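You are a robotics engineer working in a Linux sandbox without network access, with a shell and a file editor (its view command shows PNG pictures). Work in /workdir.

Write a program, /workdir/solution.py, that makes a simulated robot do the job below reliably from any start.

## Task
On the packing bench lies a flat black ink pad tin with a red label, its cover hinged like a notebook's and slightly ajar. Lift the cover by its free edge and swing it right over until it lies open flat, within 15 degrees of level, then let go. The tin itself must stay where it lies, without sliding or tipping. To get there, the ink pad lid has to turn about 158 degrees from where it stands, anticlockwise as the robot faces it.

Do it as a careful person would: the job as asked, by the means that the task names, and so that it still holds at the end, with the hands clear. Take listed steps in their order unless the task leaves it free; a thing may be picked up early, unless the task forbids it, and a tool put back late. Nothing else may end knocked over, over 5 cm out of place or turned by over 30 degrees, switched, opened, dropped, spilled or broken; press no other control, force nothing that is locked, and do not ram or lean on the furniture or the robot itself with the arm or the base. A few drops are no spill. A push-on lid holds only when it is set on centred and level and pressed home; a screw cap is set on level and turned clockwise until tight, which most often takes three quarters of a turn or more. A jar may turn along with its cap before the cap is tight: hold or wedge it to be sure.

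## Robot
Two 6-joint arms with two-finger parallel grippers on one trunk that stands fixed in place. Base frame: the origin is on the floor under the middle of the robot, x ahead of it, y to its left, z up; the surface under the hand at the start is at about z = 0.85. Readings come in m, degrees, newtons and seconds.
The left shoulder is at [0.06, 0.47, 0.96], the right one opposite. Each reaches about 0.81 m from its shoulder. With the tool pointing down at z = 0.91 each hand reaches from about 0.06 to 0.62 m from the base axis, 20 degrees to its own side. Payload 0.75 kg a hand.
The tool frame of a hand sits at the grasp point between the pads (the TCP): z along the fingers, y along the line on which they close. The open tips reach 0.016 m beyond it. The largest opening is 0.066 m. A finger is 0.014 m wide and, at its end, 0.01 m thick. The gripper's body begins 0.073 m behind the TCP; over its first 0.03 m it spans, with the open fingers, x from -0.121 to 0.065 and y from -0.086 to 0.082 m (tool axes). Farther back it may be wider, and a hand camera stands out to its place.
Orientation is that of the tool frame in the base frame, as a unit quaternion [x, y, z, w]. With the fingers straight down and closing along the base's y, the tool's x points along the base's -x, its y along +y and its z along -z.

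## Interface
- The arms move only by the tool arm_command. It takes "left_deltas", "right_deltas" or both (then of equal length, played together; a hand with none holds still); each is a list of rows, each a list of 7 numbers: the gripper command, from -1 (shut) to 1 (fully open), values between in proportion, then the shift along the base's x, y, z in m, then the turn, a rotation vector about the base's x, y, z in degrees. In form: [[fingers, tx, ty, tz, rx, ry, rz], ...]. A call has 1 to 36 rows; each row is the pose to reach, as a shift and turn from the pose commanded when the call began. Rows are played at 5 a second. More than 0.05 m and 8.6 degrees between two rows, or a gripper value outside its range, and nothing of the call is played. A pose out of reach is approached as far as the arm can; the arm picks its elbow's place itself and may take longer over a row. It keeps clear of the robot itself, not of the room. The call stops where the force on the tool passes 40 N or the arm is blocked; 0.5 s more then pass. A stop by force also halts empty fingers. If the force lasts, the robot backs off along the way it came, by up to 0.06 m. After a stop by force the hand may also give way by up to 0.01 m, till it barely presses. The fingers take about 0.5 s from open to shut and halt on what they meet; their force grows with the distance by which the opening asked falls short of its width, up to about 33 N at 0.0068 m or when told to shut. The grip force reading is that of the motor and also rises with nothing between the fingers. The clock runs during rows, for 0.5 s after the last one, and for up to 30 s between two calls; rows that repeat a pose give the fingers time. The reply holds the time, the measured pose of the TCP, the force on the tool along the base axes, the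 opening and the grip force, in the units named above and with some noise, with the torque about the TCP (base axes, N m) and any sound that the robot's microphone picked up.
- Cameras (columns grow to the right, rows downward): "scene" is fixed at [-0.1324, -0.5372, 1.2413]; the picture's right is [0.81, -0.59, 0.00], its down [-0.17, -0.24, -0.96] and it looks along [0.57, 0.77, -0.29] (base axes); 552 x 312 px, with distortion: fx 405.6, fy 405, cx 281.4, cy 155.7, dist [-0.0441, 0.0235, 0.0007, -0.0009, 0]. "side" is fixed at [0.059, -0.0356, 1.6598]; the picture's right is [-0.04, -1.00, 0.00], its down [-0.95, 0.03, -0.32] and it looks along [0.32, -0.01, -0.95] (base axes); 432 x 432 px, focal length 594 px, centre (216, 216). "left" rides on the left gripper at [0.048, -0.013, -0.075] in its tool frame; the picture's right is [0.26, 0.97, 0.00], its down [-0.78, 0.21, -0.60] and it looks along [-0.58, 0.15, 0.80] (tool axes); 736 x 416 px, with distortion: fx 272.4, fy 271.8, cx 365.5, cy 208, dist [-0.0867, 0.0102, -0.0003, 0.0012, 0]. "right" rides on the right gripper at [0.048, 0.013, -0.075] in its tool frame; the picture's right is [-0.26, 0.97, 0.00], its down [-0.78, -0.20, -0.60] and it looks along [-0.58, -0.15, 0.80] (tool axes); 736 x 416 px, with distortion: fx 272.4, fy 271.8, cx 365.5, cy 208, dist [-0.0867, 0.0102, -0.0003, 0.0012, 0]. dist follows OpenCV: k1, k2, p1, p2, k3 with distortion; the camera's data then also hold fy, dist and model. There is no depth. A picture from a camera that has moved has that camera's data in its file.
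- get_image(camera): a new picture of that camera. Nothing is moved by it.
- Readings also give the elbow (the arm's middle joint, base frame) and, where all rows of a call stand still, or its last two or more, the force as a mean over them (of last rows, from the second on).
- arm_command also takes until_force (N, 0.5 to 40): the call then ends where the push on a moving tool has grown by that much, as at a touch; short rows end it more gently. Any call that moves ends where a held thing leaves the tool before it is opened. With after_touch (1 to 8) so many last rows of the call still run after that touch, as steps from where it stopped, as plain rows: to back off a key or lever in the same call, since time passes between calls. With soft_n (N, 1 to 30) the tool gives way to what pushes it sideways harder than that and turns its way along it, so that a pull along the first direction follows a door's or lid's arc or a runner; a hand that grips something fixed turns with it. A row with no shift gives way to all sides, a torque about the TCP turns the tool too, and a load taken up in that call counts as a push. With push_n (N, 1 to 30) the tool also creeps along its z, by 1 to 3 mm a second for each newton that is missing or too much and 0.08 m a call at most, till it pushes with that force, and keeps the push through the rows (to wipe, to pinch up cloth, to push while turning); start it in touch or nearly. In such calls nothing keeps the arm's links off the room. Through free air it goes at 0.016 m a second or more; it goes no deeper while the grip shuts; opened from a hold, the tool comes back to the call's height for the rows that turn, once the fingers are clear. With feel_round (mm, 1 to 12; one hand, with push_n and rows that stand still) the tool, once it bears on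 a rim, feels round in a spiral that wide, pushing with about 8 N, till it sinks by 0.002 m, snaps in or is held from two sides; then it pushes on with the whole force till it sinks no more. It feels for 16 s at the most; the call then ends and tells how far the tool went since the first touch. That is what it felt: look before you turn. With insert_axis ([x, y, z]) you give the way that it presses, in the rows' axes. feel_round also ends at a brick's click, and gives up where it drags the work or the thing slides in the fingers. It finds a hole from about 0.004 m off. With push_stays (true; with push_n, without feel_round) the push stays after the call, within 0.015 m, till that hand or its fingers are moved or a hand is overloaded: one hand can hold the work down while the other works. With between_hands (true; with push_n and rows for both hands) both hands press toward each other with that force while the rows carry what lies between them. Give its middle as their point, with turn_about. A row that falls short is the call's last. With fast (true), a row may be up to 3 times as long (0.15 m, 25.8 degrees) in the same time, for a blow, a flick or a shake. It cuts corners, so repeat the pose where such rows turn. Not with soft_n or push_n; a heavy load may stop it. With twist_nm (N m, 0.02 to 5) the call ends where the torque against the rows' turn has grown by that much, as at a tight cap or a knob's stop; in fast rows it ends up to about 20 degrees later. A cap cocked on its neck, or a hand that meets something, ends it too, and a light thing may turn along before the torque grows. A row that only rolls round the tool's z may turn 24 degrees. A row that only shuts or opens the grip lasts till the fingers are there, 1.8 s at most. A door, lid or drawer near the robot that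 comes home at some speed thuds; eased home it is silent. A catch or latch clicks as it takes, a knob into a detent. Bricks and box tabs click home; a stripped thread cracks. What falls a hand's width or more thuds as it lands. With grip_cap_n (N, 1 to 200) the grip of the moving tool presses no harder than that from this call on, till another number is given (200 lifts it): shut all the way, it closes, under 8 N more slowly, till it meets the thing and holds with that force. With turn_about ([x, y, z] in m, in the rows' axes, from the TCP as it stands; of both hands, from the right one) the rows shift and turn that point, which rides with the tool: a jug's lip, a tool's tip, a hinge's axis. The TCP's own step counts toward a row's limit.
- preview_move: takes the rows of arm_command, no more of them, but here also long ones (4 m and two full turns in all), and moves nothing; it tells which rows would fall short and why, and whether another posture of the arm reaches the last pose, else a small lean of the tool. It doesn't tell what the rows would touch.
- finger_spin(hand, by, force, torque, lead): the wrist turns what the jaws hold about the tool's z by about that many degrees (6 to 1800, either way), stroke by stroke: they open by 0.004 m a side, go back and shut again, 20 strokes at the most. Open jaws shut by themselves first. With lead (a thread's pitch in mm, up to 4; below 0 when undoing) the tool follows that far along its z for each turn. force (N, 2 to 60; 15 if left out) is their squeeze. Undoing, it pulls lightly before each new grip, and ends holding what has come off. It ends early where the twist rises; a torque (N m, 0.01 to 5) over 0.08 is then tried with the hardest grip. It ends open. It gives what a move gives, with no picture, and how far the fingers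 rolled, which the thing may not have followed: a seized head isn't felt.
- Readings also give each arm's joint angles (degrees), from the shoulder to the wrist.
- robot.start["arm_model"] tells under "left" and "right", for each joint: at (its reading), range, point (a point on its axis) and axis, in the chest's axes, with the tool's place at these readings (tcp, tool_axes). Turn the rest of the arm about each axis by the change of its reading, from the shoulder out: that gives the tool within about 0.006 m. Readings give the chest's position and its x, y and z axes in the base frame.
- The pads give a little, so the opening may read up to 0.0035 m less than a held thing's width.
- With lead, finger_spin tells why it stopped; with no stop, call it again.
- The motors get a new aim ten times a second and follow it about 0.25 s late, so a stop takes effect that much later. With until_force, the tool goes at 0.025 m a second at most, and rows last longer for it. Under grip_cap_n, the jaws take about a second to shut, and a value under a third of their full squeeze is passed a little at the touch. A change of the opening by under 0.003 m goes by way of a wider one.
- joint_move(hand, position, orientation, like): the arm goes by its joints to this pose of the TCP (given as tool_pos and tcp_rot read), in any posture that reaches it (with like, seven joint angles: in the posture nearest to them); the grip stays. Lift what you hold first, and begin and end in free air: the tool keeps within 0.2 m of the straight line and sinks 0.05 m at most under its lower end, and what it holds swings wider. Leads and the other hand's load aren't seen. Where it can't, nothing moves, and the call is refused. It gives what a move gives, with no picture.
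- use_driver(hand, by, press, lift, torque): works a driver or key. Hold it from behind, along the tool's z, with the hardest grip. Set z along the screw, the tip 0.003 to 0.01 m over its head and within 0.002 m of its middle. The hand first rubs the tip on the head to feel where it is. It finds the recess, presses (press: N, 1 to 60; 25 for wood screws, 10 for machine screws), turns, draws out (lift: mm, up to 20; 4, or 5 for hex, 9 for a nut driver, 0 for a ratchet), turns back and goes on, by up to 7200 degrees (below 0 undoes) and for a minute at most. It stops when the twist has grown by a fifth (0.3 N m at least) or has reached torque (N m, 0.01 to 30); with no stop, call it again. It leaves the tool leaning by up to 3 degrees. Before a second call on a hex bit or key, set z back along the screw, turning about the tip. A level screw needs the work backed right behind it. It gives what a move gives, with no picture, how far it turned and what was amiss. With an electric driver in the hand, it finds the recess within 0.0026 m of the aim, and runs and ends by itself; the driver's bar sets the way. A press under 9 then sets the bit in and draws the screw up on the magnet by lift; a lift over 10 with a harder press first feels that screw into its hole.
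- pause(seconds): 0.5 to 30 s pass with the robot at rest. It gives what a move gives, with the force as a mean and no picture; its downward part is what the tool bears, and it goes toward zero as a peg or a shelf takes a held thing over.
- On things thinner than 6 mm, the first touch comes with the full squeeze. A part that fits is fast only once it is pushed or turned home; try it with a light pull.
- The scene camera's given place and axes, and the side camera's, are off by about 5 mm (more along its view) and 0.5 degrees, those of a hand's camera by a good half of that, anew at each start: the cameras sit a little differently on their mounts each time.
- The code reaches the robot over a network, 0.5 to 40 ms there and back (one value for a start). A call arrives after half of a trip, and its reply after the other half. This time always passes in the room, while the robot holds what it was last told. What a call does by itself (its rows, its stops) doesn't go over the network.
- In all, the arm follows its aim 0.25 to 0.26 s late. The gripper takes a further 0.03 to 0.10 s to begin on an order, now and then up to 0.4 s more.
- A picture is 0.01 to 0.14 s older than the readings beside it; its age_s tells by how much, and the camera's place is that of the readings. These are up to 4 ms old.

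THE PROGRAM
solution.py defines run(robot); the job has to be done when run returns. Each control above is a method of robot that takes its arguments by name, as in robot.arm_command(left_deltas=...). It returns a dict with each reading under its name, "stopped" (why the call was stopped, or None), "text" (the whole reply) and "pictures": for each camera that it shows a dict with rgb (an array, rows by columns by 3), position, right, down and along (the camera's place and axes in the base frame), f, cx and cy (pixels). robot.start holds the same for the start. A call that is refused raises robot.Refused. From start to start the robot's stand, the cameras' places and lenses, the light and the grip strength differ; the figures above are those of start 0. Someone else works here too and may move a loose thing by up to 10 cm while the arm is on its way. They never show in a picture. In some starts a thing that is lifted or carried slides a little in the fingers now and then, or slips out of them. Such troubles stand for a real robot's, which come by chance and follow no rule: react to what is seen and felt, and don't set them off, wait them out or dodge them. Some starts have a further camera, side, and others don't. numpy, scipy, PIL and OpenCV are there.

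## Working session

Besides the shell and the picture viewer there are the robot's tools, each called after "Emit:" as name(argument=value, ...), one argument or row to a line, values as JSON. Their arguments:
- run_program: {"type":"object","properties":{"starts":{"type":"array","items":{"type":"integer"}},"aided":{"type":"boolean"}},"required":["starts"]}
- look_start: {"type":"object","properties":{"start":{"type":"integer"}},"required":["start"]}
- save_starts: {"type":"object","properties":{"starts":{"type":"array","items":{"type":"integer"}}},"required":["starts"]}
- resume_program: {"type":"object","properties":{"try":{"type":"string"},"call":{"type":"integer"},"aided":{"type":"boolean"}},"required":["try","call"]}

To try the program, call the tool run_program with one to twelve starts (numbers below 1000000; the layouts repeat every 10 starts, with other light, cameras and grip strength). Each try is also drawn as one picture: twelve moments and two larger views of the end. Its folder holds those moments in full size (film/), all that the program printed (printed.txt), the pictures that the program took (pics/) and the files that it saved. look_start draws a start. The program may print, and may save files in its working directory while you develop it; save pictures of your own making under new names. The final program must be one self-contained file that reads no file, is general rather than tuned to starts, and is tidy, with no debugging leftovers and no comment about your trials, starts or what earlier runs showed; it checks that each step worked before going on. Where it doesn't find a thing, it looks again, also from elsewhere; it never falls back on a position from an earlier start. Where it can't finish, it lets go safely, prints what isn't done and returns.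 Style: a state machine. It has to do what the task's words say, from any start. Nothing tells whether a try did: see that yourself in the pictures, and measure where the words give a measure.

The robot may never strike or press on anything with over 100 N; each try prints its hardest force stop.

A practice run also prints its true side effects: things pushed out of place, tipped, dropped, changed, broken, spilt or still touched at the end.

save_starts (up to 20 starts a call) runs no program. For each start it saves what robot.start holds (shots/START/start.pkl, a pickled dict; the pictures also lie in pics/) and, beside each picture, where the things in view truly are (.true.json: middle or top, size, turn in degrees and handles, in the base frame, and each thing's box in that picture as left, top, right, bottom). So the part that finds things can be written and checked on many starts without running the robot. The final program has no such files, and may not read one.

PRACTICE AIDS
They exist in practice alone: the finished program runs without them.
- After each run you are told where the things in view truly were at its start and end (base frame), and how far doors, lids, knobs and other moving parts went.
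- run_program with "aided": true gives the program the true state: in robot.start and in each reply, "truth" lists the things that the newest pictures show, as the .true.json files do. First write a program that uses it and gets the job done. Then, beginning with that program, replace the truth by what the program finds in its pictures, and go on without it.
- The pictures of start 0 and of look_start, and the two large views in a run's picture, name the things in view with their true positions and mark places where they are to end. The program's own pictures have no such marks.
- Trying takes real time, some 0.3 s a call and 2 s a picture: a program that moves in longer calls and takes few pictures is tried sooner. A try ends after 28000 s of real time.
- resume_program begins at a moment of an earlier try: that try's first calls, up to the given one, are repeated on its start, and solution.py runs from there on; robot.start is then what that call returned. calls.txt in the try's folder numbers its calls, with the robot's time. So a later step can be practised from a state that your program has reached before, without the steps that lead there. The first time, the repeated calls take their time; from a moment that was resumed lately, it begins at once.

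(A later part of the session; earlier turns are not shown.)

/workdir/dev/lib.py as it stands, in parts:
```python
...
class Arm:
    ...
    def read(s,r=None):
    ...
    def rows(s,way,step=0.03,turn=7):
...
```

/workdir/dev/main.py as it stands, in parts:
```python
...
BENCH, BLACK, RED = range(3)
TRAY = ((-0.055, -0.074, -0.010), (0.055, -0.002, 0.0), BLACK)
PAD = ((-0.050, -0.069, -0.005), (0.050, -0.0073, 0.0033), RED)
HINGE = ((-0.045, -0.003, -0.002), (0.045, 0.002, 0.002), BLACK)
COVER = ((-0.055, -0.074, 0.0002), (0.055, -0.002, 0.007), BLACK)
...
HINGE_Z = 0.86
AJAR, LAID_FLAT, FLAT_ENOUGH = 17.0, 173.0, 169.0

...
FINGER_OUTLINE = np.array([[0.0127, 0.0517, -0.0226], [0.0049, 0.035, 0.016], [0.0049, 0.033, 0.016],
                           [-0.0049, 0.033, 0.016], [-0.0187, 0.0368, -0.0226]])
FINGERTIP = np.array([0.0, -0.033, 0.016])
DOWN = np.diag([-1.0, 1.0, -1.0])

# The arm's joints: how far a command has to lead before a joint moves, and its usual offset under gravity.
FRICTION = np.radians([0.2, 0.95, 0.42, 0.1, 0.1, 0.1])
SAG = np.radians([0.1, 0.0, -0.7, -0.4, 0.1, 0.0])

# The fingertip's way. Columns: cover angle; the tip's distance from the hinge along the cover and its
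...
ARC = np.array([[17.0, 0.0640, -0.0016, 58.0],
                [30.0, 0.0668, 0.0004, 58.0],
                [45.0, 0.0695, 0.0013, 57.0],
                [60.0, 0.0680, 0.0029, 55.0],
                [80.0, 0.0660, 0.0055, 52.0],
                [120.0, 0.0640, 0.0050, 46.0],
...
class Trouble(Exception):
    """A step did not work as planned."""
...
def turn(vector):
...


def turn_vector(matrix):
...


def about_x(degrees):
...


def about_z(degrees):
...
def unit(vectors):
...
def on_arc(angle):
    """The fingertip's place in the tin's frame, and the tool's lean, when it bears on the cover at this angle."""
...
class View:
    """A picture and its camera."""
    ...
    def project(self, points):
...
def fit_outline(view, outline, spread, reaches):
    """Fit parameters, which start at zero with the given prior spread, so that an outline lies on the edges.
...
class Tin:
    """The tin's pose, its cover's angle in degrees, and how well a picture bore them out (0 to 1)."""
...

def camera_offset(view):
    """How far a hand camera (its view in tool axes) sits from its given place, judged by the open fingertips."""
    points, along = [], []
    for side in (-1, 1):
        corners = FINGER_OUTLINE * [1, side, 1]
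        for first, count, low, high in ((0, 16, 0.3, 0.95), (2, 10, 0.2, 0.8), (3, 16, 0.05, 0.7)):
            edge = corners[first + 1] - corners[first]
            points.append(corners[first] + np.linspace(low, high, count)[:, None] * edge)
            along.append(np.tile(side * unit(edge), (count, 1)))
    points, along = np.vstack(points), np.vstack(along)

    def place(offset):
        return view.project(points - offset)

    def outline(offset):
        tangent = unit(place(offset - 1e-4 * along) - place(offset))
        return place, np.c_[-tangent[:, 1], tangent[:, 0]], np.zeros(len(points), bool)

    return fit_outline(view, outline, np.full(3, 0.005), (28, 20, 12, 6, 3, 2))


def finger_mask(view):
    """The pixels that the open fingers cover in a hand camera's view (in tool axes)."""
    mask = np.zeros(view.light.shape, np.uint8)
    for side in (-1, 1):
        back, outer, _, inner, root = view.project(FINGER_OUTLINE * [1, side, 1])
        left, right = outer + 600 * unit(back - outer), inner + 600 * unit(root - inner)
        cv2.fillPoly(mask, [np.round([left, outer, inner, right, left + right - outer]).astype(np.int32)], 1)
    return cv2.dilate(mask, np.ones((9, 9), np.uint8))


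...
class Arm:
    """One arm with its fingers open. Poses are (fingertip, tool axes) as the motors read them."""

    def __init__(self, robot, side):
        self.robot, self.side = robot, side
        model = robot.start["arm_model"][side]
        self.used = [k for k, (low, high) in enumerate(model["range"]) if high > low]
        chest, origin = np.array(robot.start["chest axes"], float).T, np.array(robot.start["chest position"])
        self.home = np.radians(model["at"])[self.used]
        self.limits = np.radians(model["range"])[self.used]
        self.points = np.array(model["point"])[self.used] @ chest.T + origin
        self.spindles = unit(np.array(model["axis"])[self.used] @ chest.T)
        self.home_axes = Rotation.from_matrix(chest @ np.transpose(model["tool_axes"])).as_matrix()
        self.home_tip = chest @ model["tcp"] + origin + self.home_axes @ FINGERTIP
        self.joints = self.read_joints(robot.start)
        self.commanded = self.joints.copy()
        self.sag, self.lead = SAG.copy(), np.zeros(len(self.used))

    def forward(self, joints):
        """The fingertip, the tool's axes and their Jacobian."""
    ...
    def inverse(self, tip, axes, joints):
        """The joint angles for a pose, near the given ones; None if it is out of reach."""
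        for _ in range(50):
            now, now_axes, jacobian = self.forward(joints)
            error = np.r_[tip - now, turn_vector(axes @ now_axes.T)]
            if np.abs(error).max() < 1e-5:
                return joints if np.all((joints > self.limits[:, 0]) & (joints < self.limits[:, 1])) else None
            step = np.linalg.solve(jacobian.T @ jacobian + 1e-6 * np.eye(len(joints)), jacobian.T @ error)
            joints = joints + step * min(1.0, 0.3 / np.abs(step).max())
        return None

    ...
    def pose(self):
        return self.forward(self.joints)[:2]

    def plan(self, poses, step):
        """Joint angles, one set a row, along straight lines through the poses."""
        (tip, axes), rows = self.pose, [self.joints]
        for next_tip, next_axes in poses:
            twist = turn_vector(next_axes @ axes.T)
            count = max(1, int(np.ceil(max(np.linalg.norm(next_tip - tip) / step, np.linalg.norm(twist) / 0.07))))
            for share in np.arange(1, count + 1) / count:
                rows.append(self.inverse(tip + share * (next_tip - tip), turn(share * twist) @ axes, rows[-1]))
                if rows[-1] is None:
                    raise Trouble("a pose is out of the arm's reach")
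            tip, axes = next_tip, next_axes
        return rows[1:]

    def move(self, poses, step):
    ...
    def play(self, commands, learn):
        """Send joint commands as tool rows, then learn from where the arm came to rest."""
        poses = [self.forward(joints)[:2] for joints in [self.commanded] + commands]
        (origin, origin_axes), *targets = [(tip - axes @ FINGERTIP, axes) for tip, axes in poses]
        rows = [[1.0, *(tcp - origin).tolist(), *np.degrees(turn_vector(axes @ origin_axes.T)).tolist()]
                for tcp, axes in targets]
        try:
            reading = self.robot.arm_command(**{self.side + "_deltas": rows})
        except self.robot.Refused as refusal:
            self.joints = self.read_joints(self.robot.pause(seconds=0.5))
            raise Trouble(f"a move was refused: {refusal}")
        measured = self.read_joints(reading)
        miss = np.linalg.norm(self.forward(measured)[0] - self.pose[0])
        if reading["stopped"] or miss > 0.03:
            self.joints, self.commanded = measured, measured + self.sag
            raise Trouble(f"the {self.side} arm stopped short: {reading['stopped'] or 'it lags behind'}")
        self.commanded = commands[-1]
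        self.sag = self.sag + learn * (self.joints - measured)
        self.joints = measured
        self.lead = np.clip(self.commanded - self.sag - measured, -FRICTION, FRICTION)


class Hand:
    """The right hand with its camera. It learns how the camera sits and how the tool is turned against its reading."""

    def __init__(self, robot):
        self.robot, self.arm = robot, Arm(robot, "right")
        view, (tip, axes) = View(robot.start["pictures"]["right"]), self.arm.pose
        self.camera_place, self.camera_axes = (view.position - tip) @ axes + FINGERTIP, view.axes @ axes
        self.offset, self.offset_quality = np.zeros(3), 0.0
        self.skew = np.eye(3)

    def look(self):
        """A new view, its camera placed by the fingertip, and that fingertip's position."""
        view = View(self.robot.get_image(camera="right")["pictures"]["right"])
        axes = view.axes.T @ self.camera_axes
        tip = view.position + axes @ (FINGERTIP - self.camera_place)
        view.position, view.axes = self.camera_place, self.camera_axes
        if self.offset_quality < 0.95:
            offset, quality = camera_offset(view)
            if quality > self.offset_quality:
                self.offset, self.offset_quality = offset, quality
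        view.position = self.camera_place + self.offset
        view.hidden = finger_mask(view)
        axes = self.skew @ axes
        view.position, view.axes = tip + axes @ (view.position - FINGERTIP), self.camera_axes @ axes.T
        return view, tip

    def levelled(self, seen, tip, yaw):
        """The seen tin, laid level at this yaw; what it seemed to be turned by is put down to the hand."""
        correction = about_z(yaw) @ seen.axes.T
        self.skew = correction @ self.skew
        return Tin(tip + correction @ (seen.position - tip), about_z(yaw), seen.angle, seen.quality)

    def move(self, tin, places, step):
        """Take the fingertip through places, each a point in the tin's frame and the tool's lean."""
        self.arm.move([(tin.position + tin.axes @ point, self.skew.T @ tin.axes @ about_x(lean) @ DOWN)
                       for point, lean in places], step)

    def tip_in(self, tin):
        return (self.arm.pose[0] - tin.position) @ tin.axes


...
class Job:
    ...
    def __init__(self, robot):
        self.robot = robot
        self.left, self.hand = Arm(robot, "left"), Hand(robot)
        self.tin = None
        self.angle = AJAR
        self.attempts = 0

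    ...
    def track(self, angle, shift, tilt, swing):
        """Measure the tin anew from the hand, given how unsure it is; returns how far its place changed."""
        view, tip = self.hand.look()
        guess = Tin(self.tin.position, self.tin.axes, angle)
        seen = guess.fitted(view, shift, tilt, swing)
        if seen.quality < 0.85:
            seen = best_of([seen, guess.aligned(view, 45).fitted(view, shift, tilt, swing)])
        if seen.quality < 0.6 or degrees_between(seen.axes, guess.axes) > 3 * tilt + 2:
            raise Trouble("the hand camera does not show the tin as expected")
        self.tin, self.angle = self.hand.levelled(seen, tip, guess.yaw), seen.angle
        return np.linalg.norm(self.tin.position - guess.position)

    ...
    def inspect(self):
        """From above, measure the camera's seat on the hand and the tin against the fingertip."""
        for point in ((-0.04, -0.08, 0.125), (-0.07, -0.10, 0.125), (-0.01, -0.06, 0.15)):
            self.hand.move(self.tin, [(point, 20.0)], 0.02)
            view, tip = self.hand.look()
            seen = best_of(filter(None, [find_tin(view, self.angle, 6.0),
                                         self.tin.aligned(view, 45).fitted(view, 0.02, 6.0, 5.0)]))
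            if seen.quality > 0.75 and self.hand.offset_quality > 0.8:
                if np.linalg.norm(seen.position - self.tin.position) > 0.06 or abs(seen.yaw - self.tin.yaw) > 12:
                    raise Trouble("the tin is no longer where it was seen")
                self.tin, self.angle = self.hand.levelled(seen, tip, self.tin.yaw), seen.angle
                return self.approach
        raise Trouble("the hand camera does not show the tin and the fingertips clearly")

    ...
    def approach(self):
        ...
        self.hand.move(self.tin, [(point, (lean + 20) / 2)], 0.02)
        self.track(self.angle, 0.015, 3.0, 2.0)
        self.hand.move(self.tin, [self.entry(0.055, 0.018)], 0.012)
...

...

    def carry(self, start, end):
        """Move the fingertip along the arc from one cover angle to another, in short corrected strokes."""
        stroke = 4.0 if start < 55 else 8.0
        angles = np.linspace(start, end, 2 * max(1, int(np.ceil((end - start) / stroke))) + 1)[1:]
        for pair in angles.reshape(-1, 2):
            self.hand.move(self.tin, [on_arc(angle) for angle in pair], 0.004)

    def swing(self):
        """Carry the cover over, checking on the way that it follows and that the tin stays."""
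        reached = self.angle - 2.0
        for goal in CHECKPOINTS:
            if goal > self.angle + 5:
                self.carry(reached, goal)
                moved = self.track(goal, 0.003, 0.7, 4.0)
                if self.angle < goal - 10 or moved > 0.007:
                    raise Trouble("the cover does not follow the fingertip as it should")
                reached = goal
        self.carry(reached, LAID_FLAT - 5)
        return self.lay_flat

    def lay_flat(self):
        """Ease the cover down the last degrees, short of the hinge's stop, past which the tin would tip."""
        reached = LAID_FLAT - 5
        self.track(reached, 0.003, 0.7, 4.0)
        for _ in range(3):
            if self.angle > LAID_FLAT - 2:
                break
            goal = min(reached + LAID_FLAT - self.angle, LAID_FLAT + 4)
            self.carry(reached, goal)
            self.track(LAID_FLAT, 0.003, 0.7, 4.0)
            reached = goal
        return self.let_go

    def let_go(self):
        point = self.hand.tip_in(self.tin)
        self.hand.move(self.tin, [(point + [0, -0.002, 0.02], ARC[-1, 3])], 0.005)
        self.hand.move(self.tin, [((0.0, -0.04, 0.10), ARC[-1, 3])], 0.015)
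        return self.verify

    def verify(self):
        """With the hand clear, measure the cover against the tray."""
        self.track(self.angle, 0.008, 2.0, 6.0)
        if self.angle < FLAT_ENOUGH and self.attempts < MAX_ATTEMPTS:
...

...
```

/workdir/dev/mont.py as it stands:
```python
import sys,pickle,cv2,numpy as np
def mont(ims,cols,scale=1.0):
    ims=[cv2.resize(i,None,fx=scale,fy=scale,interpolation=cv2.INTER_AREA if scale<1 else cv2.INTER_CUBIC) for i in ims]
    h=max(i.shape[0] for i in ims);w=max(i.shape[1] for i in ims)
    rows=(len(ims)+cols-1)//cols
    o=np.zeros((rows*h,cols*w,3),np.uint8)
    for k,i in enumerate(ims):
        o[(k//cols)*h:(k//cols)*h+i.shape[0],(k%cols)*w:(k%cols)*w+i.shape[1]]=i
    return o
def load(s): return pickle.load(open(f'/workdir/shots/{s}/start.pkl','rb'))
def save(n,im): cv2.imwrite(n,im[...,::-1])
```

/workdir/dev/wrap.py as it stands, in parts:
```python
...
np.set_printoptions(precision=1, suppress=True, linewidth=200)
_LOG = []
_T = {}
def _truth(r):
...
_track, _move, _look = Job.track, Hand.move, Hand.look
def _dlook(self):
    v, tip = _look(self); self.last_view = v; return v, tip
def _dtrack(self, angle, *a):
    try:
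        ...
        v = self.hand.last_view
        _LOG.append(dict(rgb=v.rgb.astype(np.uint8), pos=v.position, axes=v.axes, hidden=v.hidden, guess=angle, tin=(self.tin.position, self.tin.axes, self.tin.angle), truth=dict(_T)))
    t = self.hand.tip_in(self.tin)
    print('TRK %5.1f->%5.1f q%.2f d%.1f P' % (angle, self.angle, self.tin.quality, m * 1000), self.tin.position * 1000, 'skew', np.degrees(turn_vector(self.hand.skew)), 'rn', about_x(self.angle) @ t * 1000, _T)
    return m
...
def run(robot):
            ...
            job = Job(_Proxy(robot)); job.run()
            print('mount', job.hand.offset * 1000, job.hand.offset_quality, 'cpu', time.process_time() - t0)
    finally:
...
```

```bash
cd /workdir/dev; cp main.py main_v1.py; python - <<'E'
s=open('main.py').read()
def rep(a,b,n=1):
    global s
    assert s.count(a)==n,(a,s.count(a))
    s=s.replace(a,b)
rep("PAD = ((-0.050, -0.069, -0.005), (0.050, -0.0073, 0.0033), RED)","PAD = ((-0.0497, -0.0687, -0.005), (0.0497, -0.008, 0.0029), RED)")
rep("HINGE = ((-0.045, -0.003, -0.002), (0.045, 0.002, 0.002), BLACK)","HINGE = ((-0.054, -0.003, -0.002), (0.054, 0.002, 0.001), BLACK)")
rep("17.0, 173.0, 169.0","17.0, 170.5, 167.0")
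rep("""# The arm's joints: how far a command has to lead before a joint moves, and its usual offset under gravity.
""","""# The arm's joints: how far a command has to lead before a joint moves, how far it usually gives to
# gravity, and how far its reading may be off.
""")
rep("""SAG = np.radians([0.1, 0.0, -0.7, -0.4, 0.1, 0.0])
""","""SAG = np.radians([0.1, -0.1, -0.8, -0.5, 0.1, 0.1])
READING_ERROR = np.radians([3.0, 0.7, 0.7, 3.0, 3.0, 3.0])
""")
# camera seat
a=s.index("def camera_offset(view):"); b=s.index("def finger_mask")
s=s[:a]+'''def camera_seat(view):
    """A hand camera's shift and turn from its given pose (the view's, in tool axes), judged by the open fingers."""
    points, along = [], []
    for side in (-1, 1):
        corners = FINGER_OUTLINE * [1, side, 1]
        for first, count, low, high in ((0, 16, 0.3, 0.95), (2, 10, 0.2, 0.8), (3, 16, 0.05, 0.7)):
            edge = corners[first + 1] - corners[first]
            points.append(corners[first] + np.linspace(low, high, count)[:, None] * edge)
            along.append(np.tile(side * unit(edge), (count, 1)))
    points, along = np.vstack(points), np.vstack(along)

    def place(seat, ahead=0.0):
        return view.project((points + ahead * along - view.position - seat[:3]) @ turn(seat[3:]) + view.position)

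    def outline(seat):
        tangent = unit(place(seat, 1e-4) - place(seat))
        return place, np.c_[-tangent[:, 1], tangent[:, 0]], np.zeros(len(points), bool)

    return fit_outline(view, outline, np.repeat([0.005, np.radians(0.4)], 3), (28, 20, 12, 6, 3, 2))


'''+s[b:]
rep('''"""One arm with its fingers open. Poses are (fingertip, tool axes) as the motors read them."""''','''"""One arm with its fingers open. Poses are (fingertip, tool axes); joint angles are as the motors read them."""''')
rep("""        self.sag, self.lead = SAG.copy(), np.zeros(len(self.used))
""","""        self.sag, self.lead = SAG.copy(), np.zeros(len(self.used))
        self.offsets, self.doubt = np.zeros(len(self.used)), np.diag(READING_ERROR ** 2)
""")
rep("""                return joints if np.all((joints > self.limits[:, 0]) & (joints < self.limits[:, 1])) else None
""","""                return joints
""")
rep("""        return self.forward(self.joints)[:2]

""","""        return self.forward(self.joints + self.offsets)[:2]

    def calibrate(self, error):
        \"\"\"Put a measured error of the tool's axes (a rotation vector) down to offsets of the joints' readings.\"\"\"
        spindles = self.forward(self.joints + self.offsets)[2][3:]
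        gain = self.doubt @ spindles.T @ np.linalg.inv(spindles @ self.doubt @ spindles.T + 0.005 ** 2 * np.eye(3))
        self.offsets, self.doubt = self.offsets + gain @ error, self.doubt - gain @ spindles @ self.doubt

""")
rep("""        (tip, axes), rows = self.pose, [self.joints]
""","""        (tip, axes), joints, rows = self.pose, self.joints + self.offsets, []
""")
rep("""                rows.append(self.inverse(tip + share * (next_tip - tip), turn(share * twist) @ axes, rows[-1]))
                if rows[-1] is None:
                    raise Trouble("a pose is out of the arm's reach")
            tip, axes = next_tip, next_axes
        return rows[1:]
""","""                joints = self.inverse(tip + share * (next_tip - tip), turn(share * twist) @ axes, joints)
                if joints is None or np.any(np.prod(self.limits.T - (joints - self.offsets), axis=0) > 0):
                    raise Trouble("a pose is out of the arm's reach")
                rows.append(joints - self.offsets)
            tip, axes = next_tip, next_axes
        return rows
""")
rep("np.linalg.norm(self.forward(measured)[0] - self.pose[0])","np.linalg.norm(self.forward(measured)[0] - self.forward(self.joints)[0])")
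a=s.index("class Hand:"); b=s.index("    def tip_in")
s=s[:a]+'''class Hand:
    """The right hand with its camera, whose seat on the hand it measures itself."""

    def __init__(self, robot):
        self.robot, self.arm = robot, Arm(robot, "right")
        view, (tip, axes) = View(robot.start["pictures"]["right"]), self.arm.pose
        self.camera_place, self.camera_axes = (view.position - tip) @ axes + FINGERTIP, view.axes @ axes
        self.seat, self.seat_quality = np.zeros(6), 0.0

    def look(self):
        """A new view, its camera placed by the fingertip."""
        view = View(self.robot.get_image(camera="right")["pictures"]["right"])
        view.position, view.axes = self.camera_place, self.camera_axes
        if self.seat_quality < 0.95:
            seat, quality = camera_seat(view)
            if quality > self.seat_quality:
                self.seat, self.seat_quality = seat, quality
        view.position, view.axes = view.position + self.seat[:3], view.axes @ turn(self.seat[3:]).T
        view.hidden = finger_mask(view)
        tip, axes = self.arm.pose
        view.position, view.axes = tip + axes @ (view.position - FINGERTIP), view.axes @ axes.T
        return view

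    def levelled(self, seen, yaw):
        """The seen tin, laid level at this yaw; what it seemed to be turned by is put down to the arm."""
        correction = about_z(yaw) @ seen.axes.T
        from_tip = correction @ (seen.position - self.arm.pose[0])
        self.arm.calibrate(turn_vector(correction))
        return Tin(self.arm.pose[0] + from_tip, about_z(yaw), seen.angle, seen.quality)

    def move(self, tin, places, step):
        """Take the fingertip through places, each a point in the tin's frame and the tool's lean."""
        self.arm.move([(tin.position + tin.axes @ point, tin.axes @ about_x(lean) @ DOWN)
                       for point, lean in places], step)

'''+s[b:]
rep("view, tip = self.hand.look()","view = self.hand.look()",2)
rep("self.hand.levelled(seen, tip, ","self.hand.levelled(seen, ",2)
rep("self.hand.offset_quality > 0.8","self.hand.seat_quality > 0.7")
rep("""        for point in ((-0.04, -0.08, 0.125)""","""        self.hand.arm.doubt = np.diag(READING_ERROR ** 2)
        for point in ((-0.045, -0.09, 0.125)""")
rep("self.track(goal, 0.003, 0.7, 4.0)","self.track(goal, 0.003, 0.5, 4.0)")
a=s.index("        self.carry(reached, LAID_FLAT - 5)"); b=s.index("    def let_go")
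s=s[:a]+'''        return self.lay_flat

    def lay_flat(self):
        """Ease the cover down the last degrees, short of the hinge's stop, past which the tin would tip."""
        for _ in range(6):
            if self.angle > LAID_FLAT - 1:
                break
            step = 0.7 * (LAID_FLAT - self.angle)
            self.carry(self.reached + step)
            self.track(self.angle + step, 0.003, 0.5, 4.0)
        return self.let_go

'''+s[b:]
rep('''    def carry(self, start, end):
        """Move the fingertip along the arc from one cover angle to another, in short corrected strokes."""
        stroke = 4.0 if start < 55 else 8.0
        angles = np.linspace(start, end, 2 * max(1, int(np.ceil((end - start) / stroke))) + 1)[1:]
        for pair in angles.reshape(-1, 2):
            self.hand.move(self.tin, [on_arc(angle) for angle in pair], 0.004)
''','''    def carry(self, goal):
        """Move the fingertip on along the arc to this cover angle, in short corrected strokes."""
        strokes = max(1, int(np.ceil((goal - self.reached) / (4.0 if self.reached < 55 else 8.0))))
        for pair in np.linspace(self.reached, goal, 2 * strokes + 1)[1:].reshape(-1, 2):
            self.hand.move(self.tin, [on_arc(angle) for angle in pair], 0.004)
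        self.reached = goal
''')
rep("        reached = self.angle - 2.0\n","        self.reached = self.angle - 2.0\n")
rep("self.carry(reached, goal)\n                moved","self.carry(goal)\n                moved")
rep("                reached = goal\n","")
rep("        self.angle = AJAR\n","        self.angle = self.reached = AJAR\n")
rep("[((0.0, -0.04, 0.10), ARC[-1, 3])]","[((-0.05, -0.04, 0.11), 30.0)]")
rep("self.track(self.angle, 0.008, 2.0, 6.0)","self.track(self.angle, 0.008, 0.7, 6.0)")
rep("self.track(self.angle, 0.015, 3.0, 2.0)","self.track(self.angle, 0.012, 3.0, 2.0)")
open('main.py','w').write(s)
w=open('wrap.py').read()
w=w.replace("v, tip = _look(self); self.last_view = v; return v, tip","v = _look(self); self.last_view = v; return v")
w=w.replace("'skew', np.degrees(turn_vector(self.hand.skew))","'off', np.degrees(self.hand.arm.offsets)")
w=w.replace("job.hand.offset * 1000, job.hand.offset_quality","job.hand.seat * 1000, job.hand.seat_quality")
w=w.replace("""        _LOG.append""","""        if 'tin' in _T: _H.append(_T['tin'])
        _LOG.append""").replace("_LOG = []","_LOG = []\n_H = []")
w=w.replace("""            print('mount'""","""            if _H: print('max slide', max(np.linalg.norm(np.array(h[0]) - _H[0][0]) for h in _H) * 1000, 'yaw', max(abs(h[1] - _H[0][1]) for h in _H), 'tilt', max(h[2] for h in _H))
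            print('mount'""")
open('wrap.py','w').write(w)
E
cat main.py wrap.py > ../solution.py; python -c "import main"; python - <<'E'
import sys; sys.path.insert(0,'/workdir/dev')
from mont import *
s=load(0); print(s['arm_model']['right'])
E
```

```text
{'at': [50.28, 7.46, 0.0, 78.69, 0.04, 94.44, 50.12], 'range': [[-175.0, 175.0], [-104.0, 70.0], [0.0, 0.0], [2.0, 178.0], [-175.0, 175.0], [-105.0, 126.0], [-175.0, 175.0]], 'point': [[0.06, -0.47, -0.0481], [0.06, -0.47, 0.0], [0.06, -0.47, 0.0], [0.1226, -0.3946, 0.2897], [0.2501, -0.2411, 0.3031], [0.3139, -0.1644, 0.3098], [0.3131, -0.1652, 0.2051]], 'axis': [[0.0, 0.0, 1.0], [-0.7692, 0.639, 0.0], [0.0, 0.0, 0.0], [-0.7692, 0.639, 0.0], [0.6376, 0.7675, 0.0671], [-0.7692, 0.639, 0.0006], [-0.0072, -0.0077, -0.9999]], 'slides': [False, False, False, False, False, False, False], 'tcp': [0.3125, -0.1659, 0.1101], 'tool_axes': [[-1.0, -0.0021, 0.0064], [-0.0021, 1.0, -0.0076], [-0.0064, -0.0076, -1.0]]}
```

Emit:
run_program(
  starts=[9,10,11,14,15,16],
  aided=true,
)

```text
start 9: the program ran to its end; ended at 64 s after 61 calls; force stops 0; side effects: none; picture: runs/008_start9/film.png
truly, at the start (base frame, m): ink pad lid middle [0.36, -0.098, 0.877], turned to 17.4 degrees (shut 0.0, open 175.0); pink tampon box middle [0.555, 0.16, 0.9], turned -87.0 degrees; red ink pad middle [0.36, -0.098, 0.857], turned 0.0 degrees; pink tampon box middle [0.57, 0.0, 0.9], turned -99.0 degrees; scale power switch middle [0.489, -0.362, 0.872], turned to -9.0 degrees (shut -9.0, open 9.0); yellow pad pack middle [0.69, 0.14, 0.904], turned -95.0 degrees; yellow pad pack middle [0.64, 0.32, 0.904], turned -76.0 degrees; bench scale tare button middle [0.489, -0.475, 0.869], slid to -0.0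 (shut 0.0, open 0.002); blue liner pack middle [0.71, -0.04, 0.891], turned -86.0 degrees
truly, at the end (base frame, m): ink pad lid middle [0.36, -0.023, 0.86], turned to 171.9 degrees (shut 0.0, open 175.0); red ink pad middle [0.36, -0.098, 0.857], turned 0.0 degrees; pink tampon box middle [0.57, 0.0, 0.9], turned -99.0 degrees; scale power switch middle [0.489, -0.362, 0.872], turned to -9.0 degrees (shut -9.0, open 9.0); pink tampon box middle [0.555, 0.16, 0.9], turned -87.0 degrees; yellow pad pack middle [0.64, 0.32, 0.904], turned -76.0 degrees; blue liner pack middle [0.71, -0.04, 0.891], turned -86.0 degrees; bench scale middle [0.575, -0.42, 0.859], turned -90.0 degrees
truly, parts that move: ink pad lid turns from 0 (shut) to 175 (open) degrees: 17.4 at the start, 17.4 to 171.9 on the way, 171.9 at the end; scale power switch turns from -9 (shut) to 9 (open) degrees: -9 at the start, -9 to -9 on the way, -9 at the end; bench scale tare button slides from 0 (shut) to 2 (open) mm: -0 at the start, -0 to -0 on the way, -0 at the end
Done: the cover lies open, 8 degrees from level.
max slide 1.0000000000000009 yaw 0.0 tilt 0
mount [-2.7 -1.1 -2.2  4.9 -1.  -6.7] 1.0 cpu 4.654514573999999

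start 10: the program ran to its end; ended at 65 s after 59 calls; force stops 0; side effects: none; picture: runs/008_start10/film.png
truly, at the start (base frame, m): ink pad lid middle [0.36, -0.098, 0.877], turned to 17.4 degrees (shut 0.0, open 175.0); red ink pad middle [0.36, -0.098, 0.857], turned 0.0 degrees; pink tampon box middle [0.555, 0.16, 0.9], turned -87.0 degrees; pink tampon box middle [0.57, 0.0, 0.9], turned -99.0 degrees; scale power switch middle [0.489, -0.362, 0.872], turned to -9.0 degrees (shut -9.0, open 9.0); bench scale middle [0.575, -0.42, 0.859], turned -90.0 degrees; yellow pad pack middle [0.69, 0.14, 0.904], turned -95.0 degrees; yellow pad pack middle [0.64, 0.32, 0.904], turned -76.0 degrees; blue liner pack middle [0.71, -0.04, 0.891], turned -86.0 degrees
truly, at the end (base frame, m): ink pad lid middle [0.36, -0.022, 0.86], turned to 172.0 degrees (shut 0.0, open 175.0); red ink pad middle [0.36, -0.097, 0.857], turned 0.0 degrees; pink tampon box middle [0.57, 0.0, 0.9], turned -99.0 degrees; scale power switch middle [0.489, -0.362, 0.872], turned to -9.0 degrees (shut -9.0, open 9.0); pink tampon box middle [0.555, 0.16, 0.9], turned -87.0 degrees; yellow pad pack middle [0.64, 0.32, 0.904], turned -76.0 degrees; blue liner pack middle [0.71, -0.04, 0.891], turned -86.0 degrees; bench scale middle [0.575, -0.42, 0.859], turned -90.0 degrees
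truly, parts that move: ink pad lid turns from 0 (shut) to 175 (open) degrees: 17.4 at the start, 17.4 to 172 on the way, 172 at the end; scale power switch turns from -9 (shut) to 9 (open) degrees: -9 at the start, -9 to -9 on the way, -9 at the end
Done: the cover lies open, 8 degrees from level.
max slide 1.0000000000000009 yaw 0.0 tilt 0
mount [-2.3 -0.1 -5.1  2.3 -1.4  0.6] 1.0 cpu 3.9996963909999996

start 11: the program ran to its end; ended at 66 s after 61 calls; force stops 0; side effects: none; picture: runs/008_start11/film.png
truly, at the start (base frame, m): ink pad lid middle [0.36, 0.002, 0.877], turned to 17.4 degrees (shut 0.0, open 175.0); red ink pad middle [0.36, 0.002, 0.857], turned 0.0 degrees; pink tampon box middle [0.555, 0.26, 0.9], turned -87.0 degrees; pink tampon box middle [0.57, 0.1, 0.9], turned -99.0 degrees; bench scale middle [0.575, -0.32, 0.859], turned -90.0 degrees; yellow pad pack middle [0.69, 0.24, 0.904], turned -95.0 degrees; blue liner pack middle [0.71, 0.06, 0.891], turned -86.0 degrees; yellow pad pack middle [0.64, 0.42, 0.904], turned -76.0 degrees
truly, at the end (base frame, m): ink pad lid middle [0.36, 0.079, 0.861], turned to 170.7 degrees (shut 0.0, open 175.0); red ink pad middle [0.36, 0.004, 0.857], turned 0.0 degrees; pink tampon box middle [0.57, 0.1, 0.9], turned -99.0 degrees; pink tampon box middle [0.555, 0.26, 0.9], turned -87.0 degrees; yellow pad pack middle [0.64, 0.42, 0.904], turned -76.0 degrees; blue liner pack middle [0.71, 0.06, 0.891], turned -86.0 degrees; bench scale middle [0.575, -0.32, 0.859], turned -90.0 degrees
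truly, parts that move: ink pad lid turns from 0 (shut) to 175 (open) degrees: 17.4 at the start, 17.4 to 170.7 on the way, 170.7 at the end
Done: the cover lies open, 9 degrees from level.
max slide 2.0 yaw 0.0 tilt 0
mount [-1.6 -0.1 -6.  -0.4 -0.8  1.7] 1.0 cpu 4.392671128

start 14: the program ran to its end; ended at 65 s after 61 calls; force stops 0; side effects: none; picture: runs/008_start14/film.png
truly, at the start (base frame, m): ink pad lid middle [0.36, 0.002, 0.877], turned to 17.4 degrees (shut 0.0, open 175.0); red ink pad middle [0.36, 0.002, 0.857], turned 0.0 degrees; pink tampon box middle [0.555, 0.26, 0.9], turned -87.0 degrees; scale power switch middle [0.489, -0.262, 0.872], turned to -9.0 degrees (shut -9.0, open 9.0); pink tampon box middle [0.57, 0.1, 0.9], turned -99.0 degrees; bench scale middle [0.575, -0.32, 0.859], turned -90.0 degrees; yellow pad pack middle [0.69, 0.24, 0.904], turned -95.0 degrees; yellow pad pack middle [0.64, 0.42, 0.904], turned -76.0 degrees; blue liner pack middle [0.71, 0.06, 0.891], turned -86.0 degrees
truly, at the end (base frame, m): ink pad lid middle [0.36, 0.078, 0.86], turned to 172.5 degrees (shut 0.0, open 175.0); red ink pad middle [0.36, 0.004, 0.857], turned 0.0 degrees; pink tampon box middle [0.57, 0.1, 0.9], turned -99.0 degrees; scale power switch middle [0.489, -0.262, 0.872], turned to -9.0 degrees (shut -9.0, open 9.0); pink tampon box middle [0.555, 0.26, 0.9], turned -87.0 degrees; yellow pad pack middle [0.64, 0.42, 0.904], turned -76.0 degrees; blue liner pack middle [0.71, 0.06, 0.891], turned -86.0 degrees
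truly, parts that move: ink pad lid turns from 0 (shut) to 175 (open) degrees: 17.4 at the start, 17.4 to 172.5 on the way, 172.5 at the end; scale power switch turns from -9 (shut) to 9 (open) degrees: -9 at the start, -9 to -9 on the way, -9 at the end
Done: the cover lies open, 7 degrees from level.
max slide 2.0 yaw 0.0 tilt 0
mount [-7.9 -1.8  2.1  0.4 -3.7  1.1] 1.0 cpu 4.499024514

start 15: the program ran to its end; ended at 67 s after 63 calls; force stops 0; side effects: none; picture: runs/008_start15/film.png
truly, at the start (base frame, m): ink pad lid middle [0.36, -0.048, 0.877], turned to 17.4 degrees (shut 0.0, open 175.0); red ink pad middle [0.36, -0.048, 0.857], turned 0.0 degrees; pink tampon box middle [0.555, 0.21, 0.9], turned -87.0 degrees; pink tampon box middle [0.57, 0.05, 0.9], turned -99.0 degrees; scale power switch middle [0.489, -0.312, 0.872], turned to -9.0 degrees (shut -9.0, open 9.0); yellow pad pack middle [0.69, 0.19, 0.904], turned -95.0 degrees; bench scale middle [0.575, -0.37, 0.859], turned -90.0 degrees; yellow pad pack middle [0.64, 0.37, 0.904], turned -76.0 degrees; blue liner pack middle [0.71, 0.01, 0.891], turned -86.0 degrees
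truly, at the end (base frame, m): ink pad lid middle [0.361, 0.028, 0.86], turned to 172.0 degrees (shut 0.0, open 175.0); red ink pad middle [0.361, -0.047, 0.857], turned 0.0 degrees; pink tampon box middle [0.57, 0.05, 0.9], turned -99.0 degrees; scale power switch middle [0.489, -0.312, 0.872], turned to -9.0 degrees (shut -9.0, open 9.0); pink tampon box middle [0.555, 0.21, 0.9], turned -87.0 degrees; yellow pad pack middle [0.64, 0.37, 0.904], turned -76.0 degrees; blue liner pack middle [0.71, 0.01, 0.891], turned -86.0 degrees; bench scale middle [0.575, -0.37, 0.859], turned -90.0 degrees
truly, parts that move: ink pad lid turns from 0 (shut) to 175 (open) degrees: 17.4 at the start, 17.4 to 172 on the way, 172 at the end; scale power switch turns from -9 (shut) to 9 (open) degrees: -9 at the start, -9 to -9 on the way, -9 at the end
Done: the cover lies open, 8 degrees from level.
max slide 1.4142135623730963 yaw 0.0 tilt 0
mount [-2.   0.7  0.1 -1.7  0.2  5.5] 1.0 cpu 4.373096435

start 16: the program ran to its end; ended at 65 s after 61 calls; force stops 0; side effects: none; picture: runs/008_start16/film.png
truly, at the start (base frame, m): ink pad lid middle [0.36, -0.098, 0.877], turned to 17.4 degrees (shut 0.0, open 175.0); red ink pad middle [0.36, -0.098, 0.857], turned 0.0 degrees; pink tampon box middle [0.555, 0.16, 0.9], turned -87.0 degrees; pink tampon box middle [0.57, 0.0, 0.9], turned -99.0 degrees; bench scale middle [0.575, -0.42, 0.859], turned -90.0 degrees; yellow pad pack middle [0.69, 0.14, 0.904], turned -95.0 degrees; yellow pad pack middle [0.64, 0.32, 0.904], turned -76.0 degrees; blue liner pack middle [0.71, -0.04, 0.891], turned -86.0 degrees
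truly, at the end (base frame, m): ink pad lid middle [0.361, -0.023, 0.86], turned to 172.2 degrees (shut 0.0, open 175.0); red ink pad middle [0.36, -0.098, 0.857], turned 0.0 degrees; pink tampon box middle [0.57, 0.0, 0.9], turned -99.0 degrees; scale power switch middle [0.489, -0.362, 0.872], turned to -9.0 degrees (shut -9.0, open 9.0); pink tampon box middle [0.555, 0.16, 0.9], turned -87.0 degrees; yellow pad pack middle [0.64, 0.32, 0.904], turned -76.0 degrees; blue liner pack middle [0.71, -0.04, 0.891], turned -86.0 degrees; bench scale middle [0.575, -0.42, 0.859], turned -90.0 degrees
truly, parts that move: ink pad lid turns from 0 (shut) to 175 (open) degrees: 17.4 at the start, 17.4 to 172.2 on the way, 172.2 at the end; scale power switch turns from -9 (shut) to 9 (open) degrees: -9 at the start, -9 to -9 on the way, -9 at the end
Done: the cover lies open, 7 degrees from level.
max slide 1.0000000000000009 yaw 0.0 tilt 0
mount [ 1.6 -0.5 -4.1  1.5 -1.5 -3.3] 1.0 cpu 4.760265828
```

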